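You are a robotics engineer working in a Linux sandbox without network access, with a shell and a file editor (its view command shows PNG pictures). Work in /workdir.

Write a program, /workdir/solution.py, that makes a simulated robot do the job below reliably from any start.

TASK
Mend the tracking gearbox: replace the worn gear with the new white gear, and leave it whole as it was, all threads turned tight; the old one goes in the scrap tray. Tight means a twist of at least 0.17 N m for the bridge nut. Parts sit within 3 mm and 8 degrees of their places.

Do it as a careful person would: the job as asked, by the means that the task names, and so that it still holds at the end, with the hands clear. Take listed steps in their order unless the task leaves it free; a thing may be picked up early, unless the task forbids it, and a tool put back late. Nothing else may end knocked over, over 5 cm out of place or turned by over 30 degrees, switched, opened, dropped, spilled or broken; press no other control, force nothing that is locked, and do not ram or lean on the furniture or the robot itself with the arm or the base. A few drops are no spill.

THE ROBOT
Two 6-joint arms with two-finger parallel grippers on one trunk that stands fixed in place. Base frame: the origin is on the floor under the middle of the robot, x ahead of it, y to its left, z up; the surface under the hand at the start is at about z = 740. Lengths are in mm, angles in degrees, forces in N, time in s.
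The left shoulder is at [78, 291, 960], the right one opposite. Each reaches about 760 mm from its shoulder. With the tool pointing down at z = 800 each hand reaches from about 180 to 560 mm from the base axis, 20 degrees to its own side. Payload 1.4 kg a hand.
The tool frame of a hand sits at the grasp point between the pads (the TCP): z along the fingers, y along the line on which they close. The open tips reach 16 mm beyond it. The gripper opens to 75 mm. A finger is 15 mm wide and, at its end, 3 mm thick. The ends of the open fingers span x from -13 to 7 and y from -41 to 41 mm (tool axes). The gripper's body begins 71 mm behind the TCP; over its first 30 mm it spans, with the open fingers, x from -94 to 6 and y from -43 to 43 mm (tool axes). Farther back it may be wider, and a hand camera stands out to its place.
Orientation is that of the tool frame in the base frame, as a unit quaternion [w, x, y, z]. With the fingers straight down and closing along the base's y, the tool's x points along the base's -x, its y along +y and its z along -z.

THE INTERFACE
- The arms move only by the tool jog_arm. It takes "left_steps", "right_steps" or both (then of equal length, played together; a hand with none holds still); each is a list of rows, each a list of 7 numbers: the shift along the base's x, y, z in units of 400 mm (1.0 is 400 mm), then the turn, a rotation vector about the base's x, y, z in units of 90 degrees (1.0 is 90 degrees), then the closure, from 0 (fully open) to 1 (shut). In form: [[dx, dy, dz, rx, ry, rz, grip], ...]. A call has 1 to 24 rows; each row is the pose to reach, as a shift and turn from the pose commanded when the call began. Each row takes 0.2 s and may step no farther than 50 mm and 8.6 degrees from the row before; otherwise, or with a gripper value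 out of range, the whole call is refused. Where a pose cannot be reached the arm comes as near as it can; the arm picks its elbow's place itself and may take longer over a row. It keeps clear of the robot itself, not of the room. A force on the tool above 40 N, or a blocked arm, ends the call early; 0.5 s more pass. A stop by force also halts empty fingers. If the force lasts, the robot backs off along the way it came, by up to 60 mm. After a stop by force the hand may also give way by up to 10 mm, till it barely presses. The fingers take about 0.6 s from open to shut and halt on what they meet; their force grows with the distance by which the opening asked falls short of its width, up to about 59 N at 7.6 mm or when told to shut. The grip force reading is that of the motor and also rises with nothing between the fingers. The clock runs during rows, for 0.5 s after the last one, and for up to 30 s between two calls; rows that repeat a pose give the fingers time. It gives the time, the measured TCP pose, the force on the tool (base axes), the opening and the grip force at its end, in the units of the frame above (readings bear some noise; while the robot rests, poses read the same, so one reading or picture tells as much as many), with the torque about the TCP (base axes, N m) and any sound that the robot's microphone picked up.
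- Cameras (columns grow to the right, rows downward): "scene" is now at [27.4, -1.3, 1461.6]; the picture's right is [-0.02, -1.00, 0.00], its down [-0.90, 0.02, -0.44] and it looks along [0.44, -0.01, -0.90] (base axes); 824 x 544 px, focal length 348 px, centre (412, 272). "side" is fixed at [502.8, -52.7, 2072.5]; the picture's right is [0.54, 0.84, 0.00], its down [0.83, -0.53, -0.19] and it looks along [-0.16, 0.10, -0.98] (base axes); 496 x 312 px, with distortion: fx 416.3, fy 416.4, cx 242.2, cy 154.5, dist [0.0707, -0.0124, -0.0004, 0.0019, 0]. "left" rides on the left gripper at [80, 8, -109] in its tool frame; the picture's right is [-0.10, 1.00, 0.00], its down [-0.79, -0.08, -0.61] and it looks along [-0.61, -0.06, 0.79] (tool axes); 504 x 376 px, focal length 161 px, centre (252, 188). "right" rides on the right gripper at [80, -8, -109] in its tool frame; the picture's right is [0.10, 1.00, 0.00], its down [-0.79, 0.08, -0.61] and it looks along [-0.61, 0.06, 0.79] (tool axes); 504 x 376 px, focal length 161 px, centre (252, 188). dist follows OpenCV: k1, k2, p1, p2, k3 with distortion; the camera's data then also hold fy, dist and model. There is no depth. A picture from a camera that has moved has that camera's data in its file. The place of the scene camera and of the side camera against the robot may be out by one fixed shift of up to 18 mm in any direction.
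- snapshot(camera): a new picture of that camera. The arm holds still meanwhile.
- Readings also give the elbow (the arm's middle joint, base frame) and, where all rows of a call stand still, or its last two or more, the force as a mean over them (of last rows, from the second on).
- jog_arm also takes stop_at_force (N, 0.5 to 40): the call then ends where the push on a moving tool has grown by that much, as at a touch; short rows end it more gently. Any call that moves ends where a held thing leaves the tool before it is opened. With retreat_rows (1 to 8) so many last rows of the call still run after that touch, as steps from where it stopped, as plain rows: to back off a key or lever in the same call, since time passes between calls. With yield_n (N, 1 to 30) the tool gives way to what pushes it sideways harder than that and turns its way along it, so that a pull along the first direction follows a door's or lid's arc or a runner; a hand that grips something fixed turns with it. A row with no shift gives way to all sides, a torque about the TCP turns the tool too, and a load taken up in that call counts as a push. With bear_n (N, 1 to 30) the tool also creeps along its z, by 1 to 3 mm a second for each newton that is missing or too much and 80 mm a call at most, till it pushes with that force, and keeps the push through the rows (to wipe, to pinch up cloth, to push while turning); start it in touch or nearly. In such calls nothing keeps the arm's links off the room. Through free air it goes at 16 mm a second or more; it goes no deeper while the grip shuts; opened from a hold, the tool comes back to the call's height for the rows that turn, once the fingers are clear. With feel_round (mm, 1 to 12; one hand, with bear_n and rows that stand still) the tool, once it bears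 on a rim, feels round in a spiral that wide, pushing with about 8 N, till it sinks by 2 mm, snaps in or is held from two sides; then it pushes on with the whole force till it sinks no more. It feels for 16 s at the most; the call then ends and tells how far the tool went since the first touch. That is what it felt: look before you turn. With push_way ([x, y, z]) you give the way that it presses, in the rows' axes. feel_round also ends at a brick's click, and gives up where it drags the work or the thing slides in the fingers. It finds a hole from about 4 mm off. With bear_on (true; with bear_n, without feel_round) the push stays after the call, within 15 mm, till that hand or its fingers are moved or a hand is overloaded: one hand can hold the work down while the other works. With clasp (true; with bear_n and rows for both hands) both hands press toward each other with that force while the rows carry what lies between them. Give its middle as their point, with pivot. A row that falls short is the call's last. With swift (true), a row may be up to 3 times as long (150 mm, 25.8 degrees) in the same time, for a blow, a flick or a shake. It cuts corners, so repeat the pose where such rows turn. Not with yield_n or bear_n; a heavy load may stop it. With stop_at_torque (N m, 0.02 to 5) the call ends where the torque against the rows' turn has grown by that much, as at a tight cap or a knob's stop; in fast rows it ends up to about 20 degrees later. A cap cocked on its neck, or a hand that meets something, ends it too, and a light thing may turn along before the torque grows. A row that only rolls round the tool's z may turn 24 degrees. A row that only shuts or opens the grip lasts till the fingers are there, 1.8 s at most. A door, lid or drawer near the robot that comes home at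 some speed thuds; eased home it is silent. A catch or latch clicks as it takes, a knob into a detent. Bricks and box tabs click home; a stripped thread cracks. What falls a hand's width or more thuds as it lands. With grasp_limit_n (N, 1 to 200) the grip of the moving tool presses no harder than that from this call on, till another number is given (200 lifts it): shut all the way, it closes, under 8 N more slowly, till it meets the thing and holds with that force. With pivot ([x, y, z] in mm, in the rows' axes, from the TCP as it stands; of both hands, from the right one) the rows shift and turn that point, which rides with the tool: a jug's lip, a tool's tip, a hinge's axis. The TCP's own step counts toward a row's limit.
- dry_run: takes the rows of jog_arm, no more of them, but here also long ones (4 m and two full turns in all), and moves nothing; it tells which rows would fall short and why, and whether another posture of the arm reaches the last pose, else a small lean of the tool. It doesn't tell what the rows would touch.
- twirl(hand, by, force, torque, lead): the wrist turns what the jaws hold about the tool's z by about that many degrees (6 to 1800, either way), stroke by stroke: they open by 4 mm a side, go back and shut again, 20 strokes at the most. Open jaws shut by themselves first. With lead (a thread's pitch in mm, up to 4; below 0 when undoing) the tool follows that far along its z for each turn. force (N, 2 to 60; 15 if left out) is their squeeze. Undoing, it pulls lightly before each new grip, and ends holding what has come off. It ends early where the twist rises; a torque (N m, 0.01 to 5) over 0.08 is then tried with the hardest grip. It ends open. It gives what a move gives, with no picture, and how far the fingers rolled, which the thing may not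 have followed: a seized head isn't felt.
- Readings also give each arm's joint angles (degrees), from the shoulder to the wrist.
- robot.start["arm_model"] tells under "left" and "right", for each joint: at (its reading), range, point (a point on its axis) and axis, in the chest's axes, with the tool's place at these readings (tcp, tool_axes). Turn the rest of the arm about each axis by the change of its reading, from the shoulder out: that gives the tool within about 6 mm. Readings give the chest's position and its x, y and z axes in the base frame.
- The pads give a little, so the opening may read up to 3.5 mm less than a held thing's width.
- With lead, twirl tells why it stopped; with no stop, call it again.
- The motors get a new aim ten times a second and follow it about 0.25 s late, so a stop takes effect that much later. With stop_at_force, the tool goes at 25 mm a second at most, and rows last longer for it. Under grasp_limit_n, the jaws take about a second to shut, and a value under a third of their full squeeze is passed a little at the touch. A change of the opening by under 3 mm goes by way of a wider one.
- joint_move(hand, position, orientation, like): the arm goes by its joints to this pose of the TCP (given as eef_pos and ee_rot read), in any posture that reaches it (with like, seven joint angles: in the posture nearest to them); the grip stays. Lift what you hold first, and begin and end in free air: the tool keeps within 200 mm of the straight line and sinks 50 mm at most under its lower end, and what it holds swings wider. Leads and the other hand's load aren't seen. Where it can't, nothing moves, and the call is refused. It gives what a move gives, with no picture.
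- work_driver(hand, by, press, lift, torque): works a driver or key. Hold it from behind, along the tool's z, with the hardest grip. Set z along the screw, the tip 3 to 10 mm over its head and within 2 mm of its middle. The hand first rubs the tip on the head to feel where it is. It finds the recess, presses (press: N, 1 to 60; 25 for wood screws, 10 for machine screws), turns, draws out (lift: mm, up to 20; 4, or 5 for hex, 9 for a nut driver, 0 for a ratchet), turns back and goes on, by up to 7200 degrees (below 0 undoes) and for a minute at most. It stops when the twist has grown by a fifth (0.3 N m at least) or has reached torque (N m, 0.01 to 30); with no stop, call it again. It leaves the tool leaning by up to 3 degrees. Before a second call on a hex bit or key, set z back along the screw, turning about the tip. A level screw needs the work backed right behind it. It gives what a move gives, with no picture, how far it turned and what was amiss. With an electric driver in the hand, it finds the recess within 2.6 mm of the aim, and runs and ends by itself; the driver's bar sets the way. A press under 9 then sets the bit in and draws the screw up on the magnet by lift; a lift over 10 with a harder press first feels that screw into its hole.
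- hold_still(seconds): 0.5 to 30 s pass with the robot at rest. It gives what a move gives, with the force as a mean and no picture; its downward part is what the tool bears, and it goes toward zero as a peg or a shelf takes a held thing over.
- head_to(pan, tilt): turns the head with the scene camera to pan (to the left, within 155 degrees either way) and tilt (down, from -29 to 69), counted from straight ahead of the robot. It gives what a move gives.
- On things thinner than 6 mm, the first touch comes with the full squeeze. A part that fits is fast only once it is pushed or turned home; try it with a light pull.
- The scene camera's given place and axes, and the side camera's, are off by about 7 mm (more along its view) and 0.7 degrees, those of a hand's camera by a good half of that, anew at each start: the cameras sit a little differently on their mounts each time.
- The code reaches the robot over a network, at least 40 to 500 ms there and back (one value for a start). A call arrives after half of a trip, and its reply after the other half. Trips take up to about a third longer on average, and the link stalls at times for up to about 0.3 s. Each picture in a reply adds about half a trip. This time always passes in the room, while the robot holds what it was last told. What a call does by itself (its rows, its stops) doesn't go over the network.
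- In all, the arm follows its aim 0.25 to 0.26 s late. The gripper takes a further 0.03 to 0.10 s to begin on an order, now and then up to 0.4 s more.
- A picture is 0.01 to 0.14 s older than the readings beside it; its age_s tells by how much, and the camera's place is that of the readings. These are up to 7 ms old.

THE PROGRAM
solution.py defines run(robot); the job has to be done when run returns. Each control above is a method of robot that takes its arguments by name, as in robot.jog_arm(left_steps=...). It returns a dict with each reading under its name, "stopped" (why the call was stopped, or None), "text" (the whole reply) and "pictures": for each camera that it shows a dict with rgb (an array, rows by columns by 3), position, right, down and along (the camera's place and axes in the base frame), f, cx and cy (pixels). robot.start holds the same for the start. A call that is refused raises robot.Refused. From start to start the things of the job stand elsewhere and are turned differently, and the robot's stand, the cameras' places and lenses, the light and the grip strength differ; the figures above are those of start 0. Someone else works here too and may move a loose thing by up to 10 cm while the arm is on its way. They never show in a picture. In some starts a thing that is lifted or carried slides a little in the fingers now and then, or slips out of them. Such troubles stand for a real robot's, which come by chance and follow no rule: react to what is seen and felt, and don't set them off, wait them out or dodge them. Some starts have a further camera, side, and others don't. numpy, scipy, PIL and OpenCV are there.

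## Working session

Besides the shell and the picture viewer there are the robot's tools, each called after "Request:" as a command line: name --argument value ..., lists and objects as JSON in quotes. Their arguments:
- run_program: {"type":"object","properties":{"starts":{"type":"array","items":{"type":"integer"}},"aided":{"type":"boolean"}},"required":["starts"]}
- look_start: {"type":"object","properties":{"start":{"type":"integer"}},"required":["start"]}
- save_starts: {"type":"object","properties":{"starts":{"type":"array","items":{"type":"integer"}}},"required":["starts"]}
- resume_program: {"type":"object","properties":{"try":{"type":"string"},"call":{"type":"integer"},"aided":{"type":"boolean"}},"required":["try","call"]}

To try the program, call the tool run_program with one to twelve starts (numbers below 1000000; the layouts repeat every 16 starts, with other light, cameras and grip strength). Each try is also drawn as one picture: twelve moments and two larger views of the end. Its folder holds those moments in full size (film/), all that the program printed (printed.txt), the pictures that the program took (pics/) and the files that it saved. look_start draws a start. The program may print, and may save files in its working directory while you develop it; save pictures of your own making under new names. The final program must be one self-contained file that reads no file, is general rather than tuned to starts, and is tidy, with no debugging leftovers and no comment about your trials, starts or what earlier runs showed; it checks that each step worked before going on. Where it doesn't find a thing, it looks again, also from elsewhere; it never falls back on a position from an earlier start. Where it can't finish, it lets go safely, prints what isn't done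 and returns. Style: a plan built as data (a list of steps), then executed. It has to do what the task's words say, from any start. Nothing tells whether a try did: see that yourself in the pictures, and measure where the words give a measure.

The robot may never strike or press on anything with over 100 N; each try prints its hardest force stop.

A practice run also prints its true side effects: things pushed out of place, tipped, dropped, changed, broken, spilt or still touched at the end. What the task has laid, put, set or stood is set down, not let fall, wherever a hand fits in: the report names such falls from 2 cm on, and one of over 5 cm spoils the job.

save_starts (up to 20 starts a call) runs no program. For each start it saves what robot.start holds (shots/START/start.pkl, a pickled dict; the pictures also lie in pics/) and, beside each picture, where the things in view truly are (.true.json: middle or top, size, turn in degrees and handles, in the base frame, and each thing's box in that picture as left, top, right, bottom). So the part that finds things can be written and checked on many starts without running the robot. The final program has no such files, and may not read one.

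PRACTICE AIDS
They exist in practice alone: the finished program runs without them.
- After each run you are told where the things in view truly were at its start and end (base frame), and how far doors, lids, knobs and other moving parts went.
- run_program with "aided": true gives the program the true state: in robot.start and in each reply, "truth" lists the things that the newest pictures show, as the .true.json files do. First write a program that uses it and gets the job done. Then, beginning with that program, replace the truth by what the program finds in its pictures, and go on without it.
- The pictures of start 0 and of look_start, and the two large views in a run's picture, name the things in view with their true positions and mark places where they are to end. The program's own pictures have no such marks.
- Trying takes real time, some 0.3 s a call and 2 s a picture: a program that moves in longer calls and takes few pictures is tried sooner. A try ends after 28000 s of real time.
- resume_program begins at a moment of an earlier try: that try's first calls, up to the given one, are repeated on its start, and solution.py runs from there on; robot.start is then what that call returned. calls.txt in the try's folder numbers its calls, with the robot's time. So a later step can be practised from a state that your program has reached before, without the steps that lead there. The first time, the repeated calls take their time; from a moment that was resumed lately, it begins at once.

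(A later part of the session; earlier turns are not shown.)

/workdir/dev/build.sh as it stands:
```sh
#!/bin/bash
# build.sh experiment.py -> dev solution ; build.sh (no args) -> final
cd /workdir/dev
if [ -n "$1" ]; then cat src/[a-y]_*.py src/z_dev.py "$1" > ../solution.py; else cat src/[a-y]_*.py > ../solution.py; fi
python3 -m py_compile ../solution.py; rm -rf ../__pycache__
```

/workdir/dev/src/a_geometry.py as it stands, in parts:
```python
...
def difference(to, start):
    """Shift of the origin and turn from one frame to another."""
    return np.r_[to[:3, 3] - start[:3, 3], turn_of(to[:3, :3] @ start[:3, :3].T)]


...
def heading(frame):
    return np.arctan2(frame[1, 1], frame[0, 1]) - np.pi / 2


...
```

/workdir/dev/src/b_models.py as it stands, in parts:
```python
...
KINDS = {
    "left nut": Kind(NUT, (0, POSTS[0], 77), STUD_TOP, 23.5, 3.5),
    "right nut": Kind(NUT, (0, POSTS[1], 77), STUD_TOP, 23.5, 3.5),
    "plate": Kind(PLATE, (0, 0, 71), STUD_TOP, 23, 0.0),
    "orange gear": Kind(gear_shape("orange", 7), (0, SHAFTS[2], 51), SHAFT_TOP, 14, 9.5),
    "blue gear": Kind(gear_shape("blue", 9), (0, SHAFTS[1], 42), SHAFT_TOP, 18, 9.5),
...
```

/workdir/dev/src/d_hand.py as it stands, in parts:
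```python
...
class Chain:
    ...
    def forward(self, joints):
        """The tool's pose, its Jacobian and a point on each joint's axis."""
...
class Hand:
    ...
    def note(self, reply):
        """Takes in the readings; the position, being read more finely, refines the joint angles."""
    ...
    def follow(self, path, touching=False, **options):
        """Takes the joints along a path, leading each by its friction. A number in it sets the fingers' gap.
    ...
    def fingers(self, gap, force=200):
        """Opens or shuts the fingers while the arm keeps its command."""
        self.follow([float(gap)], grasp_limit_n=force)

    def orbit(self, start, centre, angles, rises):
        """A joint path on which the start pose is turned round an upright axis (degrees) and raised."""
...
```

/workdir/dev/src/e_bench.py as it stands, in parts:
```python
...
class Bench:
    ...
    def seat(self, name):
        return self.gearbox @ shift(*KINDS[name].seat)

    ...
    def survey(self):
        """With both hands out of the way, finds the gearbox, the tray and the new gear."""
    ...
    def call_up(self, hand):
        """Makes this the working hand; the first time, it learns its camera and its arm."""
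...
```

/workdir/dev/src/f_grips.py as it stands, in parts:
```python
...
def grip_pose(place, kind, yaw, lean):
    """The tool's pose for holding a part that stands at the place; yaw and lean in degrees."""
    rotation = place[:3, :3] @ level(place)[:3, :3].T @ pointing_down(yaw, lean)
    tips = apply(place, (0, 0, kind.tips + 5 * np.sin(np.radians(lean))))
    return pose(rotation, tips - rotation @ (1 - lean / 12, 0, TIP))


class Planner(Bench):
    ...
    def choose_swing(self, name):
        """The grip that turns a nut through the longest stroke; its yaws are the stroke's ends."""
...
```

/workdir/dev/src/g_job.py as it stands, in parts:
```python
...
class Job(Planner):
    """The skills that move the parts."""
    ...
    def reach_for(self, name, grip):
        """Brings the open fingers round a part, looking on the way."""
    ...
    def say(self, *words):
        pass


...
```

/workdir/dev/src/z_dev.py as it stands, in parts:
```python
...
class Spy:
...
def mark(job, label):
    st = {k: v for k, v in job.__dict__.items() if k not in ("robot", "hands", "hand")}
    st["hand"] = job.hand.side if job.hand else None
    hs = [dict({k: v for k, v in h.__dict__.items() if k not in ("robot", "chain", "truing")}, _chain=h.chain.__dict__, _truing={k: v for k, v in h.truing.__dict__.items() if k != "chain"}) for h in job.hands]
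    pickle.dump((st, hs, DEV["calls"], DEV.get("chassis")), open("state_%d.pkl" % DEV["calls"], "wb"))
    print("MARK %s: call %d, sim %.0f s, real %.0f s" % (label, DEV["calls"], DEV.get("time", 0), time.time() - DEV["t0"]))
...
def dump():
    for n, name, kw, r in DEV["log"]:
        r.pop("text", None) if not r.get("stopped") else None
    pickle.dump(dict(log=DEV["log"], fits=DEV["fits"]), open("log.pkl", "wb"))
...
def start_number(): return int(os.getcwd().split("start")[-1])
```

```bash
cd /workdir/runs; cat 010_start7/trace.txt | cut -c1-190
```

```text
MARK survey []: call 3, sim 4 s, real 9 s
  15 reach right nut [ -1.5   0.8 -37.2   0.   -0.3   0.3] gap 38.0 Fz 2 Mz 0.04 | true [   0 -105   84] yaw -90 tilt 0 err [ 0.  -0.   0.4] mytilt 0.0
  17 reach right nut [-0.  -0.6  0.9  0.3 -0.1  0.2] gap 38.0 Fz 1 Mz 0.02 | true [   0 -105   84] yaw -90 tilt 0 err [ 0.  -0.   0.4] mytilt 0.0
  18 stroke right nut 0.6 0.9 gap 23.5 Fz -9 Mz -0.05 | true [   0 -105   85] yaw 111 tilt 0 err [ 0.  -0.  -0.6] mytilt 0.0
  20 stroke right nut 1.1 1.2 gap 23.8 Fz -8 Mz 0.01 | true [   1 -105   86] yaw -48 tilt 0 err [-1.  -0.  -1.6] mytilt 0.0
  22 stroke right nut 1.7 1.6 gap 23.8 Fz -8 Mz -0.04 | true [   1 -105   86] yaw 152 tilt 0 err [-1.  -0.  -1.6] mytilt 0.0
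  24 stroke right nut 2.2 1.5 gap 23.2 Fz -6 Mz -0.02 | true [   2 -105   87] yaw -8 tilt 0 err [-2.  -0.  -2.6] mytilt 0.0
  26 stroke right nut 2.8 0.6 gap 23.8 Fz -8 Mz -0.03 | true [   2 -105   87] yaw -167 tilt 0 err [-2.  -0.  -2.6] mytilt 0.0
  28 stroke right nut 3.3 1.3 gap 23.8 Fz -6 Mz -0.10 | true [   3 -106   88] yaw 33 tilt 0 err [-3.   1.  -3.6] mytilt 0.0
  30 stroke right nut 3.9 2.2 gap 23.2 Fz -8 Mz 0.00 | true [   2 -106   88] yaw -127 tilt 0 err [-2.   1.  -3.6] mytilt 0.0
  32 stroke right nut 4.4 2.2 gap 23.8 Fz -8 Mz -0.03 | true [   4 -106   90] yaw 74 tilt 0 err [-4.   1.  -5.6] mytilt 0.0
  34 stroke right nut 5.0 1.3 gap 23.8 Fz -9 Mz -0.04 | true [   4 -106   90] yaw -86 tilt 0 err [-4.   1.  -5.6] mytilt 0.0
  36 stroke right nut 5.6 1.6 gap 23.2 Fz -7 Mz -0.04 | true [   4 -106   90] yaw 114 tilt 0 err [-4.   1.  -5.6] mytilt 0.0
  38 stroke right nut 6.1 12.2 gap 23.5 Fz -2 Mz -0.02 | true [   3 -106  102] yaw -45 tilt 1 err [ -3.    1.  -17.6] mytilt 0.0
  40 lifted right nut gap 23.5 Fz -2 Mz -0.04 | true [   3 -106  130] yaw -45 tilt 1 err [-3.   1.4 -1.4] mytilt 2.4
  43 down right nut 0.2 gap 23.5 Fz 1 Mz 0.01 | true [-103 -161    9] yaw -160 tilt 1 err [-2.5  0.5 -1.4] mytilt 0.5
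  46 found right nut True gap 37.7 Fz -2 Mz 0.03 | true [-103 -161    7] yaw -160 tilt 0 err [-2.7  2.5  0.3] mytilt 0.0
MARK unscrew ['right nut']: call 46, sim 116 s, real 213 s
  52 reach left nut [ -2.5   0.  -36.7   0.2   0.3  -0.1] gap 37.7 Fz 0 Mz -0.03 | true [  0 104  84] yaw -89 tilt 0 err [0.  1.  0.4] mytilt 0.0
  54 reach left nut [ 0.1 -0.3 -1.8  0.1 -0.2 -0.2] gap 37.7 Fz 1 Mz -0.05 | true [  0 104  84] yaw -89 tilt 0 err [0.  1.  0.4] mytilt 0.0
  55 stroke left nut 0.6 0.6 gap 23.2 Fz -9 Mz -0.04 | true [  0 104  85] yaw 111 tilt 0 err [ 0.   1.  -0.6] mytilt 0.0
  57 stroke left nut 1.1 0.9 gap 23.8 Fz -9 Mz -0.06 | true [  1 104  86] yaw -49 tilt 0 err [-1.   1.  -1.6] mytilt 0.0
  59 stroke left nut 1.7 1.0 gap 23.8 Fz -9 Mz -0.02 | true [  1 104  86] yaw 151 tilt 0 err [-1.   1.  -1.6] mytilt 0.0
  61 stroke left nut 2.2 1.1 gap 23.2 Fz -10 Mz -0.04 | true [  1 104  87] yaw -9 tilt 0 err [-1.   1.  -2.6] mytilt 0.0
  63 stroke left nut 2.8 0.7 gap 23.5 Fz -8 Mz -0.09 | true [  1 104  87] yaw -167 tilt 0 err [-1.   1.  -2.6] mytilt 0.0
  65 stroke left nut 3.3 1.0 gap 23.8 Fz -10 Mz -0.06 | true [  1 104  88] yaw 33 tilt 0 err [-1.   1.  -3.6] mytilt 0.0
  67 stroke left nut 3.9 1.0 gap 23.2 Fz -8 Mz -0.08 | true [  2 104  88] yaw -127 tilt 0 err [-2.   1.  -3.6] mytilt 0.0
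  69 stroke left nut 4.4 1.1 gap 23.5 Fz -9 Mz -0.07 | true [  2 104  89] yaw 74 tilt 0 err [-2.   1.  -4.6] mytilt 0.0
  71 stroke left nut 5.0 1.2 gap 23.8 Fz -7 Mz -0.02 | true [  2 104  90] yaw -86 tilt 0 err [-2.   1.  -5.6] mytilt 0.0
  73 stroke left nut 5.6 0.9 gap 23.2 Fz -8 Mz -0.06 | true [  2 104  90] yaw 114 tilt 0 err [-2.   1.  -5.6] mytilt 0.0
  75 stroke left nut 6.1 12.0 gap 23.5 Fz -2 Mz 0.02 | true [  2 105 102] yaw -45 tilt 0 err [ -2.    0.  -17.6] mytilt 0.0
  77 lifted left nut gap 23.5 Fz -2 Mz 0.01 | true [  3 105 128] yaw -45 tilt 1 err [-2.5  0.1  0.2] mytilt 1.3
  80 down left nut -0.2 gap 23.5 Fz 4 Mz 0.06 | true [-44 178   8] yaw -133 tilt 1 err [-1.8  1.6 -0.8] mytilt 0.5
  83 found left nut True gap 37.4 Fz -3 Mz -0.02 | true [-44 178   7] yaw -133 tilt 0 err [-1.3  1.   0.5] mytilt 0.0
MARK unscrew ['left nut']: call 83, sim 221 s, real 409 s
  85 reach plate [  1.9  -0.6 -39.4   0.5   0.8   0.1] gap 37.4 Fz 1 Mz -0.01 | true [ 3 -1 74] yaw -90 tilt 0 err [-3.  1.  0.] mytilt 0.0
  87 reach plate [ 0.7  0.1 -0.4  0.   0.3 -0. ] gap 37.4 Fz 2 Mz -0.04 | true [ 3 -1 74] yaw -90 tilt 0 err [-3.  1.  0.] mytilt 0.0
  90 lifted plate gap 22.9 Fz -3 Mz -0.02 | true [  2  -1 124] yaw -90 tilt 0 err [-2.4  1.   0.7] mytilt 0.6
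  93 down plate 0.6 gap 22.9 Fz 4 Mz 0.01 | true [-80  -1   4] yaw -90 tilt 0 err [-2.8  2.  -0.4] mytilt 0.5
  96 found plate True gap 37.1 Fz -2 Mz 0.01 | true [-80  -1   3] yaw -90 tilt 0 err [-3.3  1.   0.2] mytilt 0.1
MARK take_off ['plate']: call 96, sim 241 s, real 443 s
  98 reach orange gear [  0.1  -0.1 -39.5  -0.1   0.3   0.1] gap 28.1 Fz 2 Mz -0.03 | true [  4 -52  60] yaw -86 tilt 0 err [-4.  1. -0.] mytilt 0.0
  100 reach orange gear [ 0.2  0.4 -1.2 -0.1  0.2  0.1] gap 28.1 Fz 1 Mz -0.05 | true [  4 -52  60] yaw -86 tilt 0 err [-4.  1. -0.] mytilt 0.0
  103 lifted orange gear gap 17.7 Fz -2 Mz 0.00 | true [  2 -51 119] yaw -87 tilt 1 err [-2.1  0.1  0.1] mytilt 3.8
  106 down orange gear 1.0 gap 17.7 Fz 5 Mz 0.03 | true [ 15 180  10] yaw -53 tilt 3 err [-0.8  1.1  0. ] mytilt 0.2
  109 found orange gear True gap 27.8 Fz -2 Mz 0.01 | true [ 15 180   9] yaw -53 tilt 0 err [-1.5  1.2 -0.1] mytilt 0.2
MARK take_off ['orange gear']: call 109, sim 261 s, real 478 s
  111 reach blue gear [  0.8   3.3 -37.    0.1   0.1   0.5] gap 31.6 Fz 2 Mz 0.00 | true [  3 -14  51] yaw -86 tilt 0 err [-3.   0.5  0. ] mytilt 0.0
  113 reach blue gear [ 0.1  1.6 -1.7  0.1  0.1 -0.1] gap 31.6 Fz 2 Mz 0.02 | true [  3 -14  51] yaw -86 tilt 0 err [-3.   0.5  0. ] mytilt 0.0
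  116 lifted blue gear gap 17.4 Fz -0 Mz 0.02 | true [  6 -14 124] yaw -89 tilt 1 err [-2.8  0.3 -1. ] mytilt 2.6
  119 down blue gear 1.0 gap 17.4 Fz 7 Mz 0.05 | true [-94 220  10] yaw -50 tilt 3 err [-0.2  1.  -0. ] mytilt 0.3
  122 found blue gear True gap 32.2 Fz -2 Mz 0.04 | true [-94 220   9] yaw -50 tilt 0 err [-0.4  1.  -0. ] mytilt 0.3
MARK take_off ['blue gear']: call 122, sim 280 s, real 514 s
  124 reach worn gear [  2.6   1.8 -35.3   0.3  -0.3   0.5] gap 32.2 Fz 2 Mz -0.03 | true [ 3 23 42] yaw -86 tilt 0 err [-3.  1.  0.] mytilt 0.0
  126 reach worn gear [-0.6 -1.  -0.5 -0.   0.2 -0.1] gap 32.2 Fz 0 Mz -0.06 | true [ 3 23 42] yaw -86 tilt 0 err [-3.  1.  0.] mytilt 0.0
  129 lifted worn gear gap 17.4 Fz -2 Mz -0.03 | true [  3  25 123] yaw -84 tilt 0 err [-2.5  0.2  0.2] mytilt 0.5
  131 tray tray True gap 17.4 Fz 1 Mz 0.01 | true [  55 -230   12] yaw -90 tilt 0 err [ 1.  -2.  -2.8] mytilt 0.1
  134 down worn gear 3.5 gap 17.4 Fz 4 Mz 0.00 | true [  62 -235   13] yaw -108 tilt 1 err [-4.   0.4  0.4] mytilt 0.6
MARK scrap ['worn gear']: call 137, sim 302 s, real 557 s
  139 reach white gear [ -2.6   2.  -40.1   0.8   0.5   0.2] gap 32.2 Fz 2 Mz 0.02 | true [-125 -219    9] yaw 24 tilt 0 err [-2.5 -0.2 -2.8] mytilt 1.4
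  141 reach white gear [ 0.2 -0.1  0.1  1.   0.7  0.3] gap 32.2 Fz 2 Mz -0.04 | true [-125 -219    9] yaw 24 tilt 0 err [-3.3  0.5 -1.6] mytilt 2.1
  144 lifted white gear gap 17.4 Fz -2 Mz 0.05 | true [-124 -220  124] yaw 24 tilt 0 err [-1.9 -0.1 -1.6] mytilt 3.5
  148 hover white gear [ 1.2 -0.5  0.7 -0.3 -0.4  0.1] gap 17.4 Fz 1 Mz 0.07 | true [ 3 23 91] yaw 63 tilt 2 err [-1.7  0.4 -1.3] mytilt 0.5
  149 pressed white gear -6.5 [ 0.1  0.  36.5 -0.  -0.  -0.1] gap 17.4 Fz 2 Mz 0.03 | true [ 2 23 80] yaw 63 tilt 2 err [-1.9  1.  -1.5] mytilt 0.0
  150 slid white gear -0.9 [ 0.6 -0.6 -0.9  0.1  0.  -0.1] gap 17.4 Fz 3 Mz 0.01 | true [ 3 23 42] yaw 63 tilt 2 err [-2.4  0.5 -0.9] mytilt 0.1
MARK fit_on ['white gear']: call 153, sim 327 s, real 610 s
  155 reach blue gear [  1.2   0.9 -37.1  -0.3  -0.4  -0.2] gap 32.2 Fz 2 Mz -0.04 | true [-94 220   9] yaw -50 tilt 0 err [-0.7  0.9 -0.1] mytilt 0.2
  157 reach blue gear [0.5 1.7 0.4 0.2 0.1 0.3] gap 32.2 Fz 2 Mz -0.02 | true [-94 220   9] yaw -50 tilt 0 err [-0.8  1.1 -0.1] mytilt 0.3
  160 lifted blue gear gap 17.4 Fz -1 Mz 0.01 | true [-93 218 124] yaw -50 tilt 0 err [-0.7  2.1  0. ] mytilt 3.2
  164 hover blue gear [ 2.   0.7  1.8 -0.1 -0.1  0.2] gap 17.4 Fz 1 Mz 0.05 | true [  4 -13  91] yaw -89 tilt 2 err [-1.9  0.2 -0.2] mytilt 0.2
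  165 pressed blue gear -7.3 [ 0.2  0.4 26.7 -0.1  0.2  0.2] gap 17.4 Fz 2 Mz 0.01 | true [  2 -14  79] yaw -89 tilt 2 err [-1.8  0.8 -1.3] mytilt 0.2
  166 slid blue gear -0.8 [ 0.1 -0.3 -0.8 -0.   0.1  0.1] gap 17.4 Fz 4 Mz -0.03 | true [  3 -14  51] yaw -89 tilt 2 err [-2.9  0.2 -0.8] mytilt 0.1
MARK fit_on ['blue gear']: call 169, sim 351 s, real 655 s
  171 reach orange gear [  0.2  -2.7 -38.4  -0.5  -0.1  -0. ] gap 28.4 Fz 1 Mz -0.02 | true [ 15 180   9] yaw -53 tilt 0 err [-1.5  0.8 -0. ] mytilt 0.2
  173 reach orange gear [-0.1 -0.8 -1.3  0.2 -0.2 -0.1] gap 28.4 Fz 0 Mz -0.01 | true [ 15 180   9] yaw -53 tilt 0 err [-1.2  0.9 -0.2] mytilt 0.2
  176 lifted orange gear gap 17.7 Fz -2 Mz 0.01 | true [ 14 180 121] yaw -53 tilt 0 err [-1.2  1.5 -0.2] mytilt 3.2
  180 hover orange gear [-2.7  2.5 -1.3  0.2  0.1  0.2] gap 17.7 Fz -0 Mz -0.06 | true [  0 -49  88] yaw -86 tilt 2 err [-2.7  0.5 -0.3] mytilt 0.2
  181 pressed orange gear -1.0 [-1.3  1.9 24.  -0.   0.1 -0.2] gap 17.7 Fz 3 Mz 0.02 | true [  1 -50  85] yaw -87 tilt 2 err [-2.3  0.9 -1. ] mytilt 0.1
  182 pressed orange gear -8.2 [ 0.2 -0.5 16.8  0.2  0.1 -0.1] gap 17.7 Fz -0 Mz -0.02 | true [  3 -51  77] yaw -87 tilt 2 err [-2.8 -0.4 -0.2] mytilt 0.2
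  183 slid orange gear -0.6 [ 0.5 -0.3 -0.6 -0.1 -0.2  0.1] gap 17.7 Fz 3 Mz -0.03 | true [  3 -52  60] yaw -87 tilt 2 err [-2.4  0.7 -0.6] mytilt 0.3
MARK fit_on ['orange gear']: call 186, sim 380 s, real 700 s
  188 reach plate [  1.6   0.6 -38.    0.1  -0.2  -0.4] gap 36.8 Fz 2 Mz -0.01 | true [-80  -1   3] yaw -90 tilt 0 err [-3.   1.4  0.2] mytilt 0.0
  190 reach plate [ 0.   0.9 -1.3 -0.  -0.  -0.2] gap 36.8 Fz 2 Mz 0.03 | true [-80  -1   3] yaw -90 tilt 0 err [-3.1  1.3  0.2] mytilt 0.2
  193 lifted plate gap 22.9 Fz -3 Mz 0.02 | true [-80   1 124] yaw -90 tilt 0 err [-3.   0.4  0.3] mytilt 0.5
  197 hover plate [ 0.4  0.6  0.1 -0.   0.4  0.2] gap 22.9 Fz 0 Mz -0.02 | true [ 3  0 97] yaw -89 tilt 0 err [-2.7  0.6  0.1] mytilt 0.4
  198 pressed plate -8.5 [-0.2  0.3 10.5  0.   0.2 -0. ] gap 22.9 Fz -0 Mz 0.00 | true [ 2  0 85] yaw -89 tilt 0 err [-2.2  0.3 -0.5] mytilt 0.2
  199 slid plate -0.5 [-0.2  0.4 -0.5 -0.1 -0.1 -0. ] gap 22.9 Fz 4 Mz -0.04 | true [ 2  0 74] yaw -89 tilt 0 err [-2.2  0.4 -0.5] mytilt 0.1
MARK fit_on ['plate']: call 202, sim 402 s, real 731 s
  204 reach left nut [  0.5   0.5 -37.1  -0.5   0.4   0.3] gap 37.1 Fz 1 Mz -0.05 | true [-44 178   7] yaw -133 tilt 0 err [-1.1  0.9  0.4] mytilt 0.0
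  206 reach left nut [-0.7  0.3 -1.1 -0.4  0.2 -0. ] gap 37.1 Fz 3 Mz -0.02 | true [-44 178   7] yaw -133 tilt 0 err [-1.3  0.8  0.5] mytilt 0.0
  209 lifted left nut gap 23.5 Fz -2 Mz -0.05 | true [-44 177 127] yaw -133 tilt 0 err [-0.8  0.9  0.1] mytilt 0.5
  213 hover left nut [-0.  -0.5 -1.1 -0.1  0.4  0. ] gap 23.5 Fz 1 Mz -0.01 | true [  2 104 101] yaw -45 tilt 0 err [-2.1  0.5 -0.7] mytilt 0.4
  214 pressed left nut -7.5 [ 0.4 -0.1  5.5  0.2  0.3 -0.1] gap 23.5 Fz 2 Mz 0.00 | true [  2 104  91] yaw -45 tilt 0 err [-1.7  1.  -1.1] mytilt 0.4
  215 slid left nut -0.3 [ 0.5  0.4  5.7  0.2  0.1 -0. ] gap 23.5 Fz 0 Mz -0.04 | true [  2 104  90] yaw -45 tilt 0 err [-1.5  1.4  0.1] mytilt 0.2
  216 stroke left nut 5.4 5.0 gap 23.5 Fz 2 Mz 0.03 | true [  2 104  90] yaw 117 tilt 0 err [-2.2  1.  -0.6] mytilt 0.3
  218 stroke left nut 4.9 2.6 gap 23.8 Fz 0 Mz 0.09 | true [  2 104  89] yaw -84 tilt 0 err [-2.2  1.9 -2. ] mytilt 0.5
  220 stroke left nut 4.3 3.3 gap 24.1 Fz 0 Mz 0.07 | true [  2 104  89] yaw 76 tilt 0 err [-2.8  0.2 -1.3] mytilt 0.8
  222 stroke left nut 3.8 3.3 gap 23.8 Fz -0 Mz 0.04 | true [  2 104  88] yaw -122 tilt 0 err [-2.5  0.8 -0.3] mytilt 0.9
  224 stroke left nut 3.2 2.2 gap 23.8 Fz -1 Mz 0.03 | true [  2 104  88] yaw 38 tilt 0 err [-2.9 -0.3 -1.4] mytilt 0.9
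  226 stroke left nut 2.7 1.8 gap 24.1 Fz -0 Mz 0.04 | true [  2 104  87] yaw -162 tilt 0 err [-2.8  1.2 -0.8] mytilt 1.1
  228 stroke left nut 2.1 1.9 gap 23.8 Fz 0 Mz 0.07 | true [  2 104  87] yaw -1 tilt 0 err [-2.5  0.6 -0.7] mytilt 0.7
  230 stroke left nut 1.6 1.6 gap 24.1 Fz -0 Mz 0.05 | true [  2 104  86] yaw 158 tilt 0 err [-2.7  0.1 -0. ] mytilt 1.1
  232 stroke left nut 1.0 0.4 gap 24.1 Fz -0 Mz 0.08 | true [  2 104  85] yaw -41 tilt 0 err [-2.8  0.3 -0.2] mytilt 0.9
  234 stroke left nut 0.4 -0.3 gap 23.8 Fz -0 Mz 0.07 | true [  2 104  85] yaw 120 tilt 0 err [-2.4  1.1 -0.9] mytilt 1.0
  236 stroke left nut 0.0 0.3 gap 23.8 Fz 0 Mz 0.09 | true [  1 104  84] yaw -57 tilt 0 err [-1.6  0.1  0.7] mytilt 1.0
  238 stroke left nut 0.0 0.2 gap 24.1 Fz 0 Mz 0.10 | true [  1 104  84] yaw -65 tilt 0 err [-1.4  1.4  0.6] mytilt 1.2
  240 stroke left nut 0.0 0.4 gap 24.1 Fz -0 Mz 0.12 | true [  1 105  84] yaw -68 tilt 0 err [-1.4 -0.3  0.8] mytilt 1.0
  242 stroke left nut 0.0 0.3 gap 24.1 Fz -0 Mz 0.14 | true [  1 105  84] yaw -68 tilt 0 err [-1.6  0.5  0.7] mytilt 0.9
  244 stroke left nut 0.0 -0.0 gap 24.1 Fz -1 Mz 0.16 | true [  1 105  84] yaw -68 tilt 0 err [-2.1 -1.1  0.4] mytilt 0.7
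MARK screw_on ['left nut', 20]: call 248, sim 536 s, real 946 s
  251 reach right nut [  0.9  -0.6 -37.6   0.1  -0.4   0.3] gap 37.1 Fz 2 Mz 0.04 | true [-103 -161    7] yaw -160 tilt 0 err [-2.5  1.6  0.5] mytilt 0.0
  253 reach right nut [-0.3  0.1 -1.8 -0.1 -0.2  0. ] gap 37.1 Fz 2 Mz -0.03 | true [-103 -161    7] yaw -160 tilt 0 err [-2.9  1.6  0.6] mytilt 0.0
  256 lifted right nut gap 23.5 Fz -2 Mz 0.01 | true [-102 -159  124] yaw -160 tilt 1 err [-3.2  0.8 -0. ] mytilt 0.9
  260 hover right nut [ 0.7 -0.1  0.6 -0.1 -0.3 -0.4] gap 23.5 Fz 1 Mz 0.03 | true [   4 -106  103] yaw -45 tilt 0 err [-3.3  0.9 -1. ] mytilt 0.3
  261 pressed right nut -7.1 [0.5 0.4 5.9 0.2 0.  0.1] gap 23.5 Fz 1 Mz 0.02 | true [   4 -105   91] yaw -45 tilt 0 err [-3.5  0.4 -0.7] mytilt 0.2
  262 slid right nut -0.2 [ 0.1 -0.1  5.8  0.2  0.1 -0. ] gap 23.5 Fz 0 Mz 0.02 | true [   4 -105   90] yaw -45 tilt 0 err [-4.  -0.   0.2] mytilt 0.2
  263 stroke right nut 5.4 5.0 gap 23.8 Fz 2 Mz 0.09 | true [   4 -105   90] yaw 117 tilt 0 err [-3.7  0.1 -0.6] mytilt 0.2
  265 stroke right nut 4.9 1.7 gap 23.8 Fz 1 Mz 0.07 | true [   3 -105   89] yaw -84 tilt 0 err [-3.6 -0.2 -2.9] mytilt 0.7
  267 stroke right nut 4.3 3.2 gap 24.1 Fz -0 Mz 0.07 | true [   3 -105   89] yaw 76 tilt 0 err [-2.9  0.2 -1.4] mytilt 1.1
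  269 stroke right nut 3.8 2.0 gap 23.8 Fz -1 Mz 0.05 | true [   3 -105   88] yaw -123 tilt 0 err [-3.4  0.4 -1.6] mytilt 0.9
  271 stroke right nut 3.2 1.2 gap 23.8 Fz 0 Mz 0.08 | true [   3 -105   88] yaw 36 tilt 0 err [-3.8 -0.1 -2.4] mytilt 1.1
  273 stroke right nut 2.7 1.9 gap 24.1 Fz 0 Mz 0.10 | true [   3 -105   87] yaw -164 tilt 0 err [-3.1  0.6 -0.7] mytilt 1.1
  275 stroke right nut 2.1 1.6 gap 23.8 Fz -0 Mz 0.12 | true [   3 -106   87] yaw -1 tilt 0 err [-3.3  0.6 -1. ] mytilt 0.9
  277 stroke right nut 1.6 0.6 gap 23.8 Fz 0 Mz 0.09 | true [   3 -106   86] yaw 159 tilt 0 err [-3.5  1.3 -1. ] mytilt 1.0
  279 stroke right nut 1.0 0.4 gap 24.1 Fz -0 Mz 0.06 | true [   3 -106   85] yaw -40 tilt 0 err [-3.   1.8 -0.2] mytilt 1.1
  281 stroke right nut 0.4 1.1 gap 23.8 Fz 0 Mz 0.05 | true [   3 -106   85] yaw 121 tilt 0 err [-2.4  1.9  0.5] mytilt 0.9
  283 stroke right nut 0.0 -0.6 gap 23.8 Fz 0 Mz 0.11 | true [   3 -106   84] yaw -58 tilt 0 err [-3.6  1.2 -0.2] mytilt 1.2
  285 stroke right nut 0.0 0.1 gap 24.1 Fz 1 Mz 0.14 | true [   3 -106   84] yaw -66 tilt 0 err [-2.9  2.8  0.5] mytilt 1.1
  287 stroke right nut 0.0 0.6 gap 24.1 Fz 0 Mz 0.13 | true [   2 -106   84] yaw -67 tilt 0 err [-3.3  0.4  1. ] mytilt 1.0
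  289 stroke right nut 0.0 0.2 gap 24.1 Fz 0 Mz 0.15 | true [   2 -106   84] yaw -68 tilt 0 err [-2.   2.5  0.6] mytilt 1.1
  291 stroke right nut 0.0 0.6 gap 24.1 Fz 0 Mz 0.16 | true [   2 -106   84] yaw -69 tilt 0 err [-3.2  0.5  1. ] mytilt 1.1
MARK screw_on ['right nut', 20]: call 295, sim 671 s, real 1144 s
MARK clear []: call 296, sim 674 s, real 1147 s
```

```bash
cd /workdir/runs; cat 010_start3/trace.txt | cut -c1-190
```

```text
MARK survey []: call 3, sim 5 s, real 12 s
  15 reach right nut [  1.2   1.  -35.9   0.1  -0.    0. ] gap 38.1 Fz 2 Mz 0.03 | true [   0 -105   84] yaw -90 tilt 0 err [ 0.  -0.   0.4] mytilt 0.0
  17 reach right nut [-0.3  0.9 -1.8  0.1  0.1  0. ] gap 38.1 Fz 1 Mz 0.04 | true [   0 -105   84] yaw -90 tilt 0 err [ 0.  -0.   0.4] mytilt 0.0
  18 stroke right nut 0.3 2.9 gap 23.7 Fz -4 Mz 0.00 | true [  -6 -104   85] yaw 9 tilt 0 err [ 6.  -1.  -0.6] mytilt 0.0
  20 stroke right nut 0.6 1.3 gap 23.8 Fz -8 Mz -0.06 | true [  -7 -104   85] yaw 111 tilt 0 err [ 7.  -1.  -0.6] mytilt 0.0
  22 stroke right nut 0.8 1.0 gap 23.4 Fz -7 Mz -0.08 | true [  -7 -104   85] yaw -148 tilt 0 err [ 7.  -1.  -0.6] mytilt 0.0
  24 stroke right nut 1.1 1.2 gap 23.7 Fz -7 Mz -0.02 | true [  -7 -104   86] yaw -47 tilt 0 err [ 7.  -1.  -1.6] mytilt 0.0
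  26 stroke right nut 1.4 0.9 gap 23.7 Fz -5 Mz -0.02 | true [  -7 -104   86] yaw 54 tilt 0 err [ 7.  -1.  -1.6] mytilt 0.0
  28 stroke right nut 1.7 1.1 gap 23.4 Fz -6 Mz -0.11 | true [  -8 -104   86] yaw 154 tilt 0 err [ 8.  -1.  -1.6] mytilt 0.0
  30 stroke right nut 1.9 1.5 gap 23.7 Fz -6 Mz -0.04 | true [  -9 -104   86] yaw -108 tilt 0 err [ 9.  -1.  -1.6] mytilt 0.0
  32 stroke right nut 2.2 1.5 gap 23.7 Fz -6 Mz -0.06 | true [ -10 -104   87] yaw -6 tilt 0 err [10.  -1.  -2.6] mytilt 0.0
  34 stroke right nut 2.5 1.0 gap 23.4 Fz -7 Mz -0.06 | true [ -10 -104   87] yaw 94 tilt 0 err [10.  -1.  -2.6] mytilt 0.0
  36 stroke right nut 2.8 1.8 gap 23.4 Fz -5 Mz -0.08 | true [ -10 -104   87] yaw -176 tilt 0 err [10.  -1.  -2.6] mytilt 0.0
  38 stroke right nut 3.1 1.5 gap 23.4 Fz -6 Mz 0.03 | true [ -11 -104   87] yaw -87 tilt 0 err [11.  -1.  -2.6] mytilt 0.0
  40 stroke right nut 3.3 1.7 gap 23.7 Fz -7 Mz -0.07 | true [ -11 -104   88] yaw -5 tilt 0 err [11.  -1.  -3.6] mytilt 0.0
  42 stroke right nut 3.6 2.3 gap 23.8 Fz -5 Mz 0.02 | true [ -11 -104   88] yaw 77 tilt 0 err [11.  -1.  -3.6] mytilt 0.0
  44 stroke right nut 3.9 1.9 gap 23.7 Fz -6 Mz -0.06 | true [ -10 -104   88] yaw 144 tilt 0 err [10.  -1.  -3.6] mytilt 0.0
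  46 stroke right nut 4.2 1.7 gap 23.7 Fz -6 Mz -0.09 | true [  -9 -104   88] yaw -154 tilt 0 err [ 9.  -1.  -3.6] mytilt 0.0
  48 stroke right nut 4.4 1.8 gap 23.4 Fz -6 Mz -0.03 | true [  -9 -105   88] yaw -87 tilt 0 err [ 9.  -0.  -3.6] mytilt 0.0
  50 stroke right nut 4.7 1.7 gap 23.4 Fz -5 Mz -0.04 | true [  -8 -105   89] yaw -27 tilt 0 err [ 8.  -0.  -4.6] mytilt 0.0
  52 stroke right nut 5.0 2.2 gap 23.2 Fz -6 Mz -0.07 | true [  -8 -105   89] yaw 33 tilt 0 err [ 8.  -0.  -4.6] mytilt 0.0
  54 stroke right nut 5.3 1.8 gap 23.4 Fz -8 Mz -0.10 | true [  -7 -105   89] yaw 93 tilt 0 err [ 7.  -0.  -4.6] mytilt 0.0
  56 stroke right nut 5.6 1.6 gap 23.4 Fz -7 Mz -0.04 | true [  -7 -105   89] yaw 153 tilt 0 err [ 7.  -0.  -4.6] mytilt 0.0
   STOPPED stopped in row 8 (left hand): the held thing left the tool; the commanded pose is now the measured one
   NOTE 58 stopped in row 8 (left hand): the held thing left the tool; the commanded pose is now the measured one
  58 stroke right nut 5.8 10.2 gap 0.0 Fz 0 Mz 0.01 | true [  -7 -105   89] yaw -117 tilt 0 err [ 7.  -0.  -4.6] mytilt 0.0
Traceback (most recent call last):
  File "solution.py", line 1432, in run
    step(job, *what)
    ~~~~^^^^^^^^^^^^
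  File "solution.py", line 1285, in unscrew
    self.take_hold(name, hand.tool @ held)
    ~~~~~~~~~~~~~~^^^^^^^^^^^^^^^^^^^^^^^^
  File "solution.py", line 1166, in take_hold
    raise Trouble(f"the fingers missed the {name}")
<run_path>.Trouble: the fingers missed the right nut
```

View /workdir/runs/010_start7/film.png

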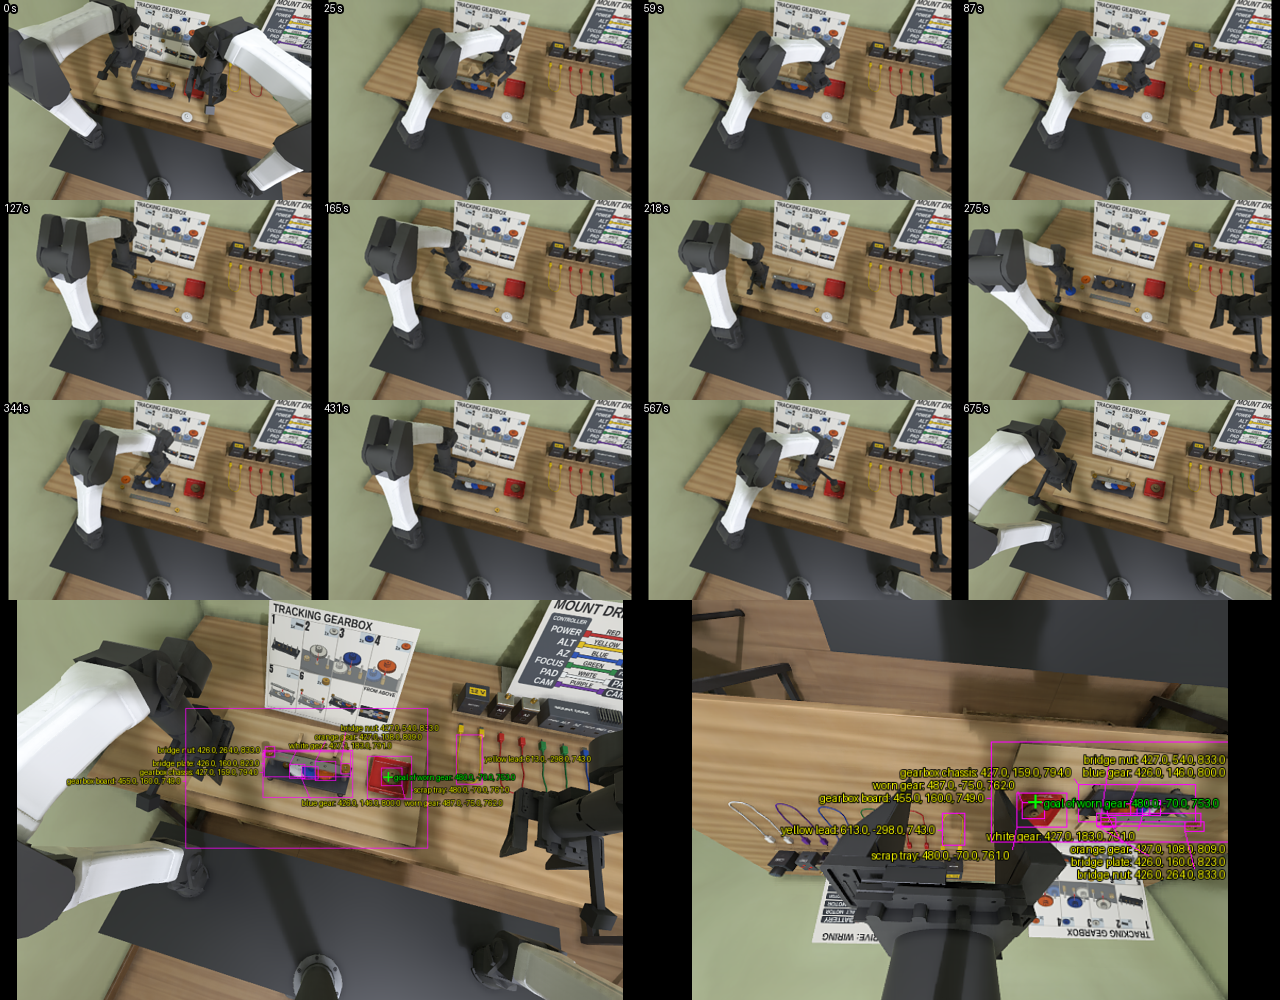

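```bash
cd /workdir/dev
cat > exp/e5.py <<'EOF'
import traceback, sys
def run(robot):
    robot = Spy(robot)
    job = Job(robot); S = start_number()
    out = sys.stdout; sys.stdout = open("trace.txt", "w", buffering=1)
    try:
        try: job.survey()
        except Trouble as t: print(t)
        name = "left nut"; kind = KINDS[name]
        swing = job.choose_swing(name); hand = swing.hand; seat = job.seat(name); c = seat[:3, 3]
        mid = np.mean(swing.yaws)
        job.call_up(hand)
        job.reach_for(name, swing._replace(yaws=[mid + 10]))
        start = grip_pose(seat, kind, mid + 10, swing.lean)
        def go(angles, **o):
            hand.follow(hand.orbit(start, c, angles, 0), touching=True, **o)
            job.say("turn", name, float(angles[-1]), "yaw %.1f" % (np.degrees(heading(hand.tool) - heading(start))), "J6lag %.2f" % np.degrees(difference(hand.command, hand.chain.forward(hand.joints)[0])[5]), "grip", hand.reply[hand.side + "_gripper_force"])
        hand.fingers(0)
        if S == 0:
            for a in list(range(1, 8)) + [10, 15, 20, 30, 40, 50]: go([a, a, a])
            for a in list(range(44, -50, -4)): go([a, a, a])
        else:
            go(list(np.linspace(7, 70, 10)))
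        if S == 1:
            for tq, a0 in ((0.1, 70), (0.15, 30), (0.2, 20), (0.3, 10), (0.5, 0)):
                now = np.degrees(heading(hand.tool) - heading(start))
                go(list(np.linspace(now - 4, now - 80, 20)), stop_at_torque=tq)
        if S == 5:
            go(list(np.linspace(50, -90, 7)), swift=True)
            for k in range(3):
                hand.follow([hand.joints, 38.0] + hand.orbit(start, c, np.linspace(-90, 70, 8), 0) + [0.0], swift=True)
                go(list(np.linspace(50, -90, 7)), swift=True)
        if S == 7:
            for k in range(4):
                go(list(np.linspace(65, -50, 22)))
                r = robot.hold_still(seconds=2); print(r["left_moment"], r["right_moment"])
                hand.follow([hand.joints, 38.0] + hand.orbit(start, c, np.linspace(-50, 70, 6), 0) + [0.0], swift=True)
        if S == 12:
            for f in (10, 20, 30, 40, 50, 200):
                hand.follow([hand.joints, 38.0] + hand.orbit(start, c, np.linspace(np.degrees(heading(hand.tool) - heading(start)), 70, 6), 0), swift=True)
                hand.fingers(0, f); print("force", f)
                go(list(np.linspace(65, -20, 16)))
        if S == 14:
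            for tq in (0.17, 0.25, 0.4):
                r = robot.twirl(hand=hand.side, by=120, force=15, torque=tq, lead=1.0); hand.note(r); job.say("twirl", name, tq)
        mark(job, "end")
    except Exception:
        traceback.print_exc(file=sys.stdout); print("FAILED", sys.exc_info()[1], file=out)
    finally:
        dump(); sys.stdout = out
EOF
./build.sh exp/e5.py
```

```text
(no output)
```

Request:
run_program --starts '[0,1,5,7,12,14]' --aided true

```text
start 0: the program ran to its end; ended at 68 s after 51 calls; force stops 0; side effects: gear nut0 is still touched; picture: runs/011_start0/film.png
truly, at the start (base frame, mm): white gear middle [291.0, -122.0, 758.0], turned 78.0 degrees; blue gear middle [375.0, 96.0, 800.0], turned -86.0 degrees; orange gear middle [375.0, 59.0, 809.0], turned -86.0 degrees; bridge plate middle [375.0, 110.0, 823.0], turned -90.0 degrees; bridge nut middle [375.0, 215.0, 833.0], turned -90.0 degrees; bridge nut middle [375.0, 5.0, 833.0], turned -90.0 degrees; worn gear middle [375.0, 134.0, 791.0], turned -86.0 degrees; scrap tray top [430.0, -120.0, 753.0], turned -90.0 degrees; gearbox chassis middle [375.0, 110.0, 794.0], turned -90.0 degrees; gearbox board middle [405.0, 110.0, 749.0], turned -90.0 degrees; scrap tray middle [430.0, -120.0, 761.0], turned -90.0 degrees; gearbox leaflet middle [685.0, 117.0, 873.0], turned -89.0 degrees
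truly, at the end (base frame, mm): white gear middle [291.0, -122.0, 758.0], turned 78.0 degrees; blue gear middle [375.0, 97.0, 800.0], turned -86.0 degrees; orange gear middle [375.0, 59.0, 809.0], turned -86.0 degrees; bridge plate middle [375.0, 110.0, 823.0], turned -90.0 degrees; bridge nut middle [375.0, 215.0, 833.0], turned -123.0 degrees; bridge nut middle [375.0, 5.0, 833.0], turned -90.0 degrees; worn gear middle [375.0, 134.0, 791.0], turned -86.0 degrees; scrap tray top [430.0, -120.0, 753.0], turned -90.0 degrees; gearbox chassis middle [375.0, 110.0, 794.0], turned -90.0 degrees; gearbox board middle [405.0, 110.0, 749.0], turned -90.0 degrees; gearbox leaflet middle [685.0, 117.0, 873.0], turned -89.0 degrees; scrap tray middle [430.0, -120.0, 761.0], turned -90.0 degrees; yellow lead middle [563.0, -348.0, 743.0]; red lead middle [563.0, -473.0, 743.0]

start 1: the program ran to its end; ended at 41 s after 20 calls; force stops 0; side effects: gear nut0 is still touched; picture: runs/011_start1/film.png
truly, at the start (base frame, mm): white gear middle [324.0, -226.0, 758.0], turned 58.0 degrees; blue gear middle [425.0, -54.0, 800.0], turned -86.0 degrees; orange gear middle [425.0, -91.0, 809.0], turned -86.0 degrees; bridge plate middle [425.0, -40.0, 823.0], turned -90.0 degrees; bridge nut middle [425.0, 65.0, 833.0], turned -90.0 degrees; bridge nut middle [425.0, -145.0, 833.0], turned -90.0 degrees; worn gear middle [425.0, -16.0, 791.0], turned -86.0 degrees; scrap tray top [480.0, -270.0, 753.0], turned -90.0 degrees; scrap tray middle [480.0, -270.0, 761.0], turned -90.0 degrees; gearbox chassis middle [425.0, -40.0, 794.0], turned -90.0 degrees; gearbox board middle [455.0, -40.0, 749.0], turned -90.0 degrees; yellow lead middle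 [613.0, -498.0, 743.0]
truly, at the end (base frame, mm): white gear middle [324.0, -226.0, 758.0], turned 57.0 degrees; blue gear middle [425.0, -53.0, 800.0], turned -86.0 degrees; orange gear middle [425.0, -91.0, 809.0], turned -86.0 degrees; bridge plate middle [425.0, -40.0, 823.0], turned -90.0 degrees; bridge nut middle [425.0, 65.0, 833.0], turned -115.0 degrees; bridge nut middle [425.0, -145.0, 833.0], turned -90.0 degrees; worn gear middle [425.0, -16.0, 791.0], turned -86.0 degrees; scrap tray top [480.0, -270.0, 753.0], turned -90.0 degrees; gearbox chassis middle [425.0, -40.0, 794.0], turned -90.0 degrees; gearbox board middle [455.0, -40.0, 749.0], turned -90.0 degrees; gearbox leaflet middle [738.0, -19.0, 873.0], turned -88.0 degrees; scrap tray middle [480.0, -270.0, 761.0], turned -90.0 degrees

start 5: the program ran to its end; ended at 46 s after 22 calls; force stops 0; side effects: gear nut0 is still touched; picture: runs/011_start5/film.png
truly, at the start (base frame, mm): white gear middle [470.0, -38.0, 758.0], turned -60.0 degrees; blue gear middle [375.0, -53.0, 800.0], turned -86.0 degrees; orange gear middle [375.0, -91.0, 809.0], turned -86.0 degrees; bridge plate middle [375.0, -40.0, 823.0], turned -90.0 degrees; bridge nut middle [375.0, 65.0, 833.0], turned -90.0 degrees; bridge nut middle [375.0, -145.0, 833.0], turned -90.0 degrees; worn gear middle [375.0, -16.0, 791.0], turned -86.0 degrees; scrap tray top [308.0, -295.0, 753.0], turned 87.0 degrees; gearbox chassis middle [375.0, -40.0, 794.0], turned -90.0 degrees; scrap tray middle [308.0, -295.0, 761.0], turned 87.0 degrees; gearbox board middle [405.0, -40.0, 749.0], turned -90.0 degrees; gearbox leaflet middle [695.0, -46.0, 873.0], turned -93.0 degrees
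truly, at the end (base frame, mm): white gear middle [470.0, -38.0, 758.0], turned -60.0 degrees; blue gear middle [374.0, -53.0, 800.0], turned -86.0 degrees; orange gear middle [374.0, -90.0, 809.0], turned -86.0 degrees; bridge plate middle [374.0, -39.0, 823.0], turned -90.0 degrees; bridge nut middle [375.0, 66.0, 833.0], turned -132.0 degrees; bridge nut middle [374.0, -144.0, 833.0], turned -90.0 degrees; worn gear middle [374.0, -15.0, 791.0], turned -86.0 degrees; scrap tray top [308.0, -295.0, 753.0], turned 87.0 degrees; gearbox chassis middle [374.0, -39.0, 794.0], turned -90.0 degrees; gearbox board middle [405.0, -40.0, 749.0], turned -90.0 degrees; scrap tray middle [308.0, -295.0, 761.0], turned 87.0 degrees; gearbox leaflet middle [695.0, -46.0, 873.0], turned -93.0 degrees; yellow lead middle [563.0, -498.0, 743.0]

start 7: the program ran to its end; ended at 65 s after 27 calls; force stops 0; side effects: gear nut0 is still touched; picture: runs/011_start7/film.png
truly, at the start (base frame, mm): white gear middle [300.0, -59.0, 758.0], turned 24.0 degrees; blue gear middle [425.0, 146.0, 800.0], turned -86.0 degrees; orange gear middle [425.0, 109.0, 809.0], turned -86.0 degrees; bridge plate middle [425.0, 160.0, 823.0], turned -90.0 degrees; bridge nut middle [425.0, 265.0, 833.0], turned -90.0 degrees; bridge nut middle [425.0, 55.0, 833.0], turned -90.0 degrees; worn gear middle [425.0, 184.0, 791.0], turned -86.0 degrees; scrap tray top [480.0, -70.0, 753.0], turned -90.0 degrees; gearbox chassis middle [425.0, 160.0, 794.0], turned -90.0 degrees; gearbox board middle [455.0, 160.0, 749.0], turned -90.0 degrees; scrap tray middle [480.0, -70.0, 761.0], turned -90.0 degrees
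truly, at the end (base frame, mm): white gear middle [300.0, -59.0, 758.0], turned 24.0 degrees; blue gear middle [422.0, 147.0, 800.0], turned -85.0 degrees; orange gear middle [423.0, 109.0, 809.0], turned -84.0 degrees; bridge plate middle [422.0, 160.0, 823.0], turned -89.0 degrees; bridge nut middle [420.0, 265.0, 833.0], turned -126.0 degrees; bridge nut middle [424.0, 55.0, 833.0], turned -89.0 degrees; worn gear middle [421.0, 184.0, 791.0], turned -85.0 degrees; scrap tray top [480.0, -70.0, 753.0], turned -90.0 degrees; gearbox chassis middle [422.0, 160.0, 794.0], turned -89.0 degrees; gearbox board middle [455.0, 160.0, 749.0], turned -90.0 degrees; gearbox leaflet middle [738.0, 163.0, 873.0], turned -93.0 degrees; scrap tray middle [480.0, -70.0, 761.0], turned -90.0 degrees; yellow lead middle [613.0, -298.0, 743.0]

start 12: the program ran to its end; ended at 73 s after 33 calls; force stops 0; side effects: gear nut0 is still touched; picture: runs/011_start12/film.png
truly, at the start (base frame, mm): white gear middle [242.0, -35.0, 757.0], turned 159.0 degrees; blue gear middle [375.0, -3.0, 800.0], turned -86.0 degrees; orange gear middle [375.0, -41.0, 809.0], turned -86.0 degrees; bridge plate middle [375.0, 10.0, 823.0], turned -90.0 degrees; bridge nut middle [375.0, 115.0, 833.0], turned -90.0 degrees; bridge nut middle [375.0, -95.0, 833.0], turned -90.0 degrees; worn gear middle [375.0, 34.0, 791.0], turned -86.0 degrees; scrap tray top [320.0, -253.0, 753.0], turned -158.0 degrees; gearbox chassis middle [375.0, 10.0, 794.0], turned -90.0 degrees; scrap tray middle [320.0, -253.0, 761.0], turned -158.0 degrees; gearbox board middle [405.0, 10.0, 749.0], turned -90.0 degrees; gearbox leaflet middle [691.0, -14.0, 873.0], turned -93.0 degrees
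truly, at the end (base frame, mm): white gear middle [242.0, -35.0, 757.0], turned 160.0 degrees; blue gear middle [374.0, -3.0, 800.0], turned -86.0 degrees; orange gear middle [374.0, -40.0, 809.0], turned -86.0 degrees; bridge plate middle [375.0, 11.0, 823.0], turned -90.0 degrees; bridge nut middle [374.0, 116.0, 833.0], turned -130.0 degrees; bridge nut middle [375.0, -94.0, 833.0], turned -90.0 degrees; worn gear middle [374.0, 35.0, 791.0], turned -86.0 degrees; scrap tray top [320.0, -253.0, 753.0], turned -158.0 degrees; gearbox chassis middle [375.0, 11.0, 794.0], turned -90.0 degrees; gearbox board middle [405.0, 10.0, 749.0], turned -90.0 degrees; scrap tray middle [320.0, -253.0, 761.0], turned -158.0 degrees; gearbox leaflet middle [691.0, -14.0, 873.0], turned -93.0 degrees; yellow lead middle [563.0, -448.0, 743.0]

start 14: the program ran to its end; ended at 97 s after 18 calls; force stops 0; side effects: gear bridge is still touched; picture: runs/011_start14/film.png
truly, at the start (base frame, mm): white gear middle [333.0, 252.0, 758.0], turned 174.0 degrees; blue gear middle [425.0, 96.0, 800.0], turned -86.0 degrees; orange gear middle [425.0, 59.0, 809.0], turned -86.0 degrees; bridge plate middle [425.0, 110.0, 823.0], turned -90.0 degrees; bridge nut middle [425.0, 215.0, 833.0], turned -90.0 degrees; bridge nut middle [425.0, 5.0, 833.0], turned -90.0 degrees; worn gear middle [425.0, 134.0, 791.0], turned -86.0 degrees; scrap tray top [399.0, -126.0, 753.0], turned 79.0 degrees; gearbox chassis middle [425.0, 110.0, 794.0], turned -90.0 degrees; gearbox board middle [455.0, 110.0, 749.0], turned -90.0 degrees; scrap tray middle [399.0, -126.0, 761.0], turned 79.0 degrees
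truly, at the end (base frame, mm): white gear middle [333.0, 252.0, 758.0], turned 174.0 degrees; blue gear middle [425.0, 97.0, 800.0], turned -86.0 degrees; orange gear middle [425.0, 59.0, 809.0], turned -86.0 degrees; bridge plate middle [425.0, 110.0, 823.0], turned -90.0 degrees; bridge nut middle [425.0, 215.0, 833.0], turned -102.0 degrees; bridge nut middle [425.0, 5.0, 833.0], turned -90.0 degrees; worn gear middle [425.0, 134.0, 791.0], turned -86.0 degrees; scrap tray top [399.0, -126.0, 753.0], turned 79.0 degrees; gearbox chassis middle [425.0, 110.0, 794.0], turned -90.0 degrees; gearbox board middle [455.0, 110.0, 749.0], turned -90.0 degrees; scrap tray middle [399.0, -126.0, 761.0], turned 79.0 degrees; gearbox leaflet middle [747.0, 37.0, 873.0], turned -95.0 degrees; yellow lead middle [613.0, -348.0, 743.0]
```

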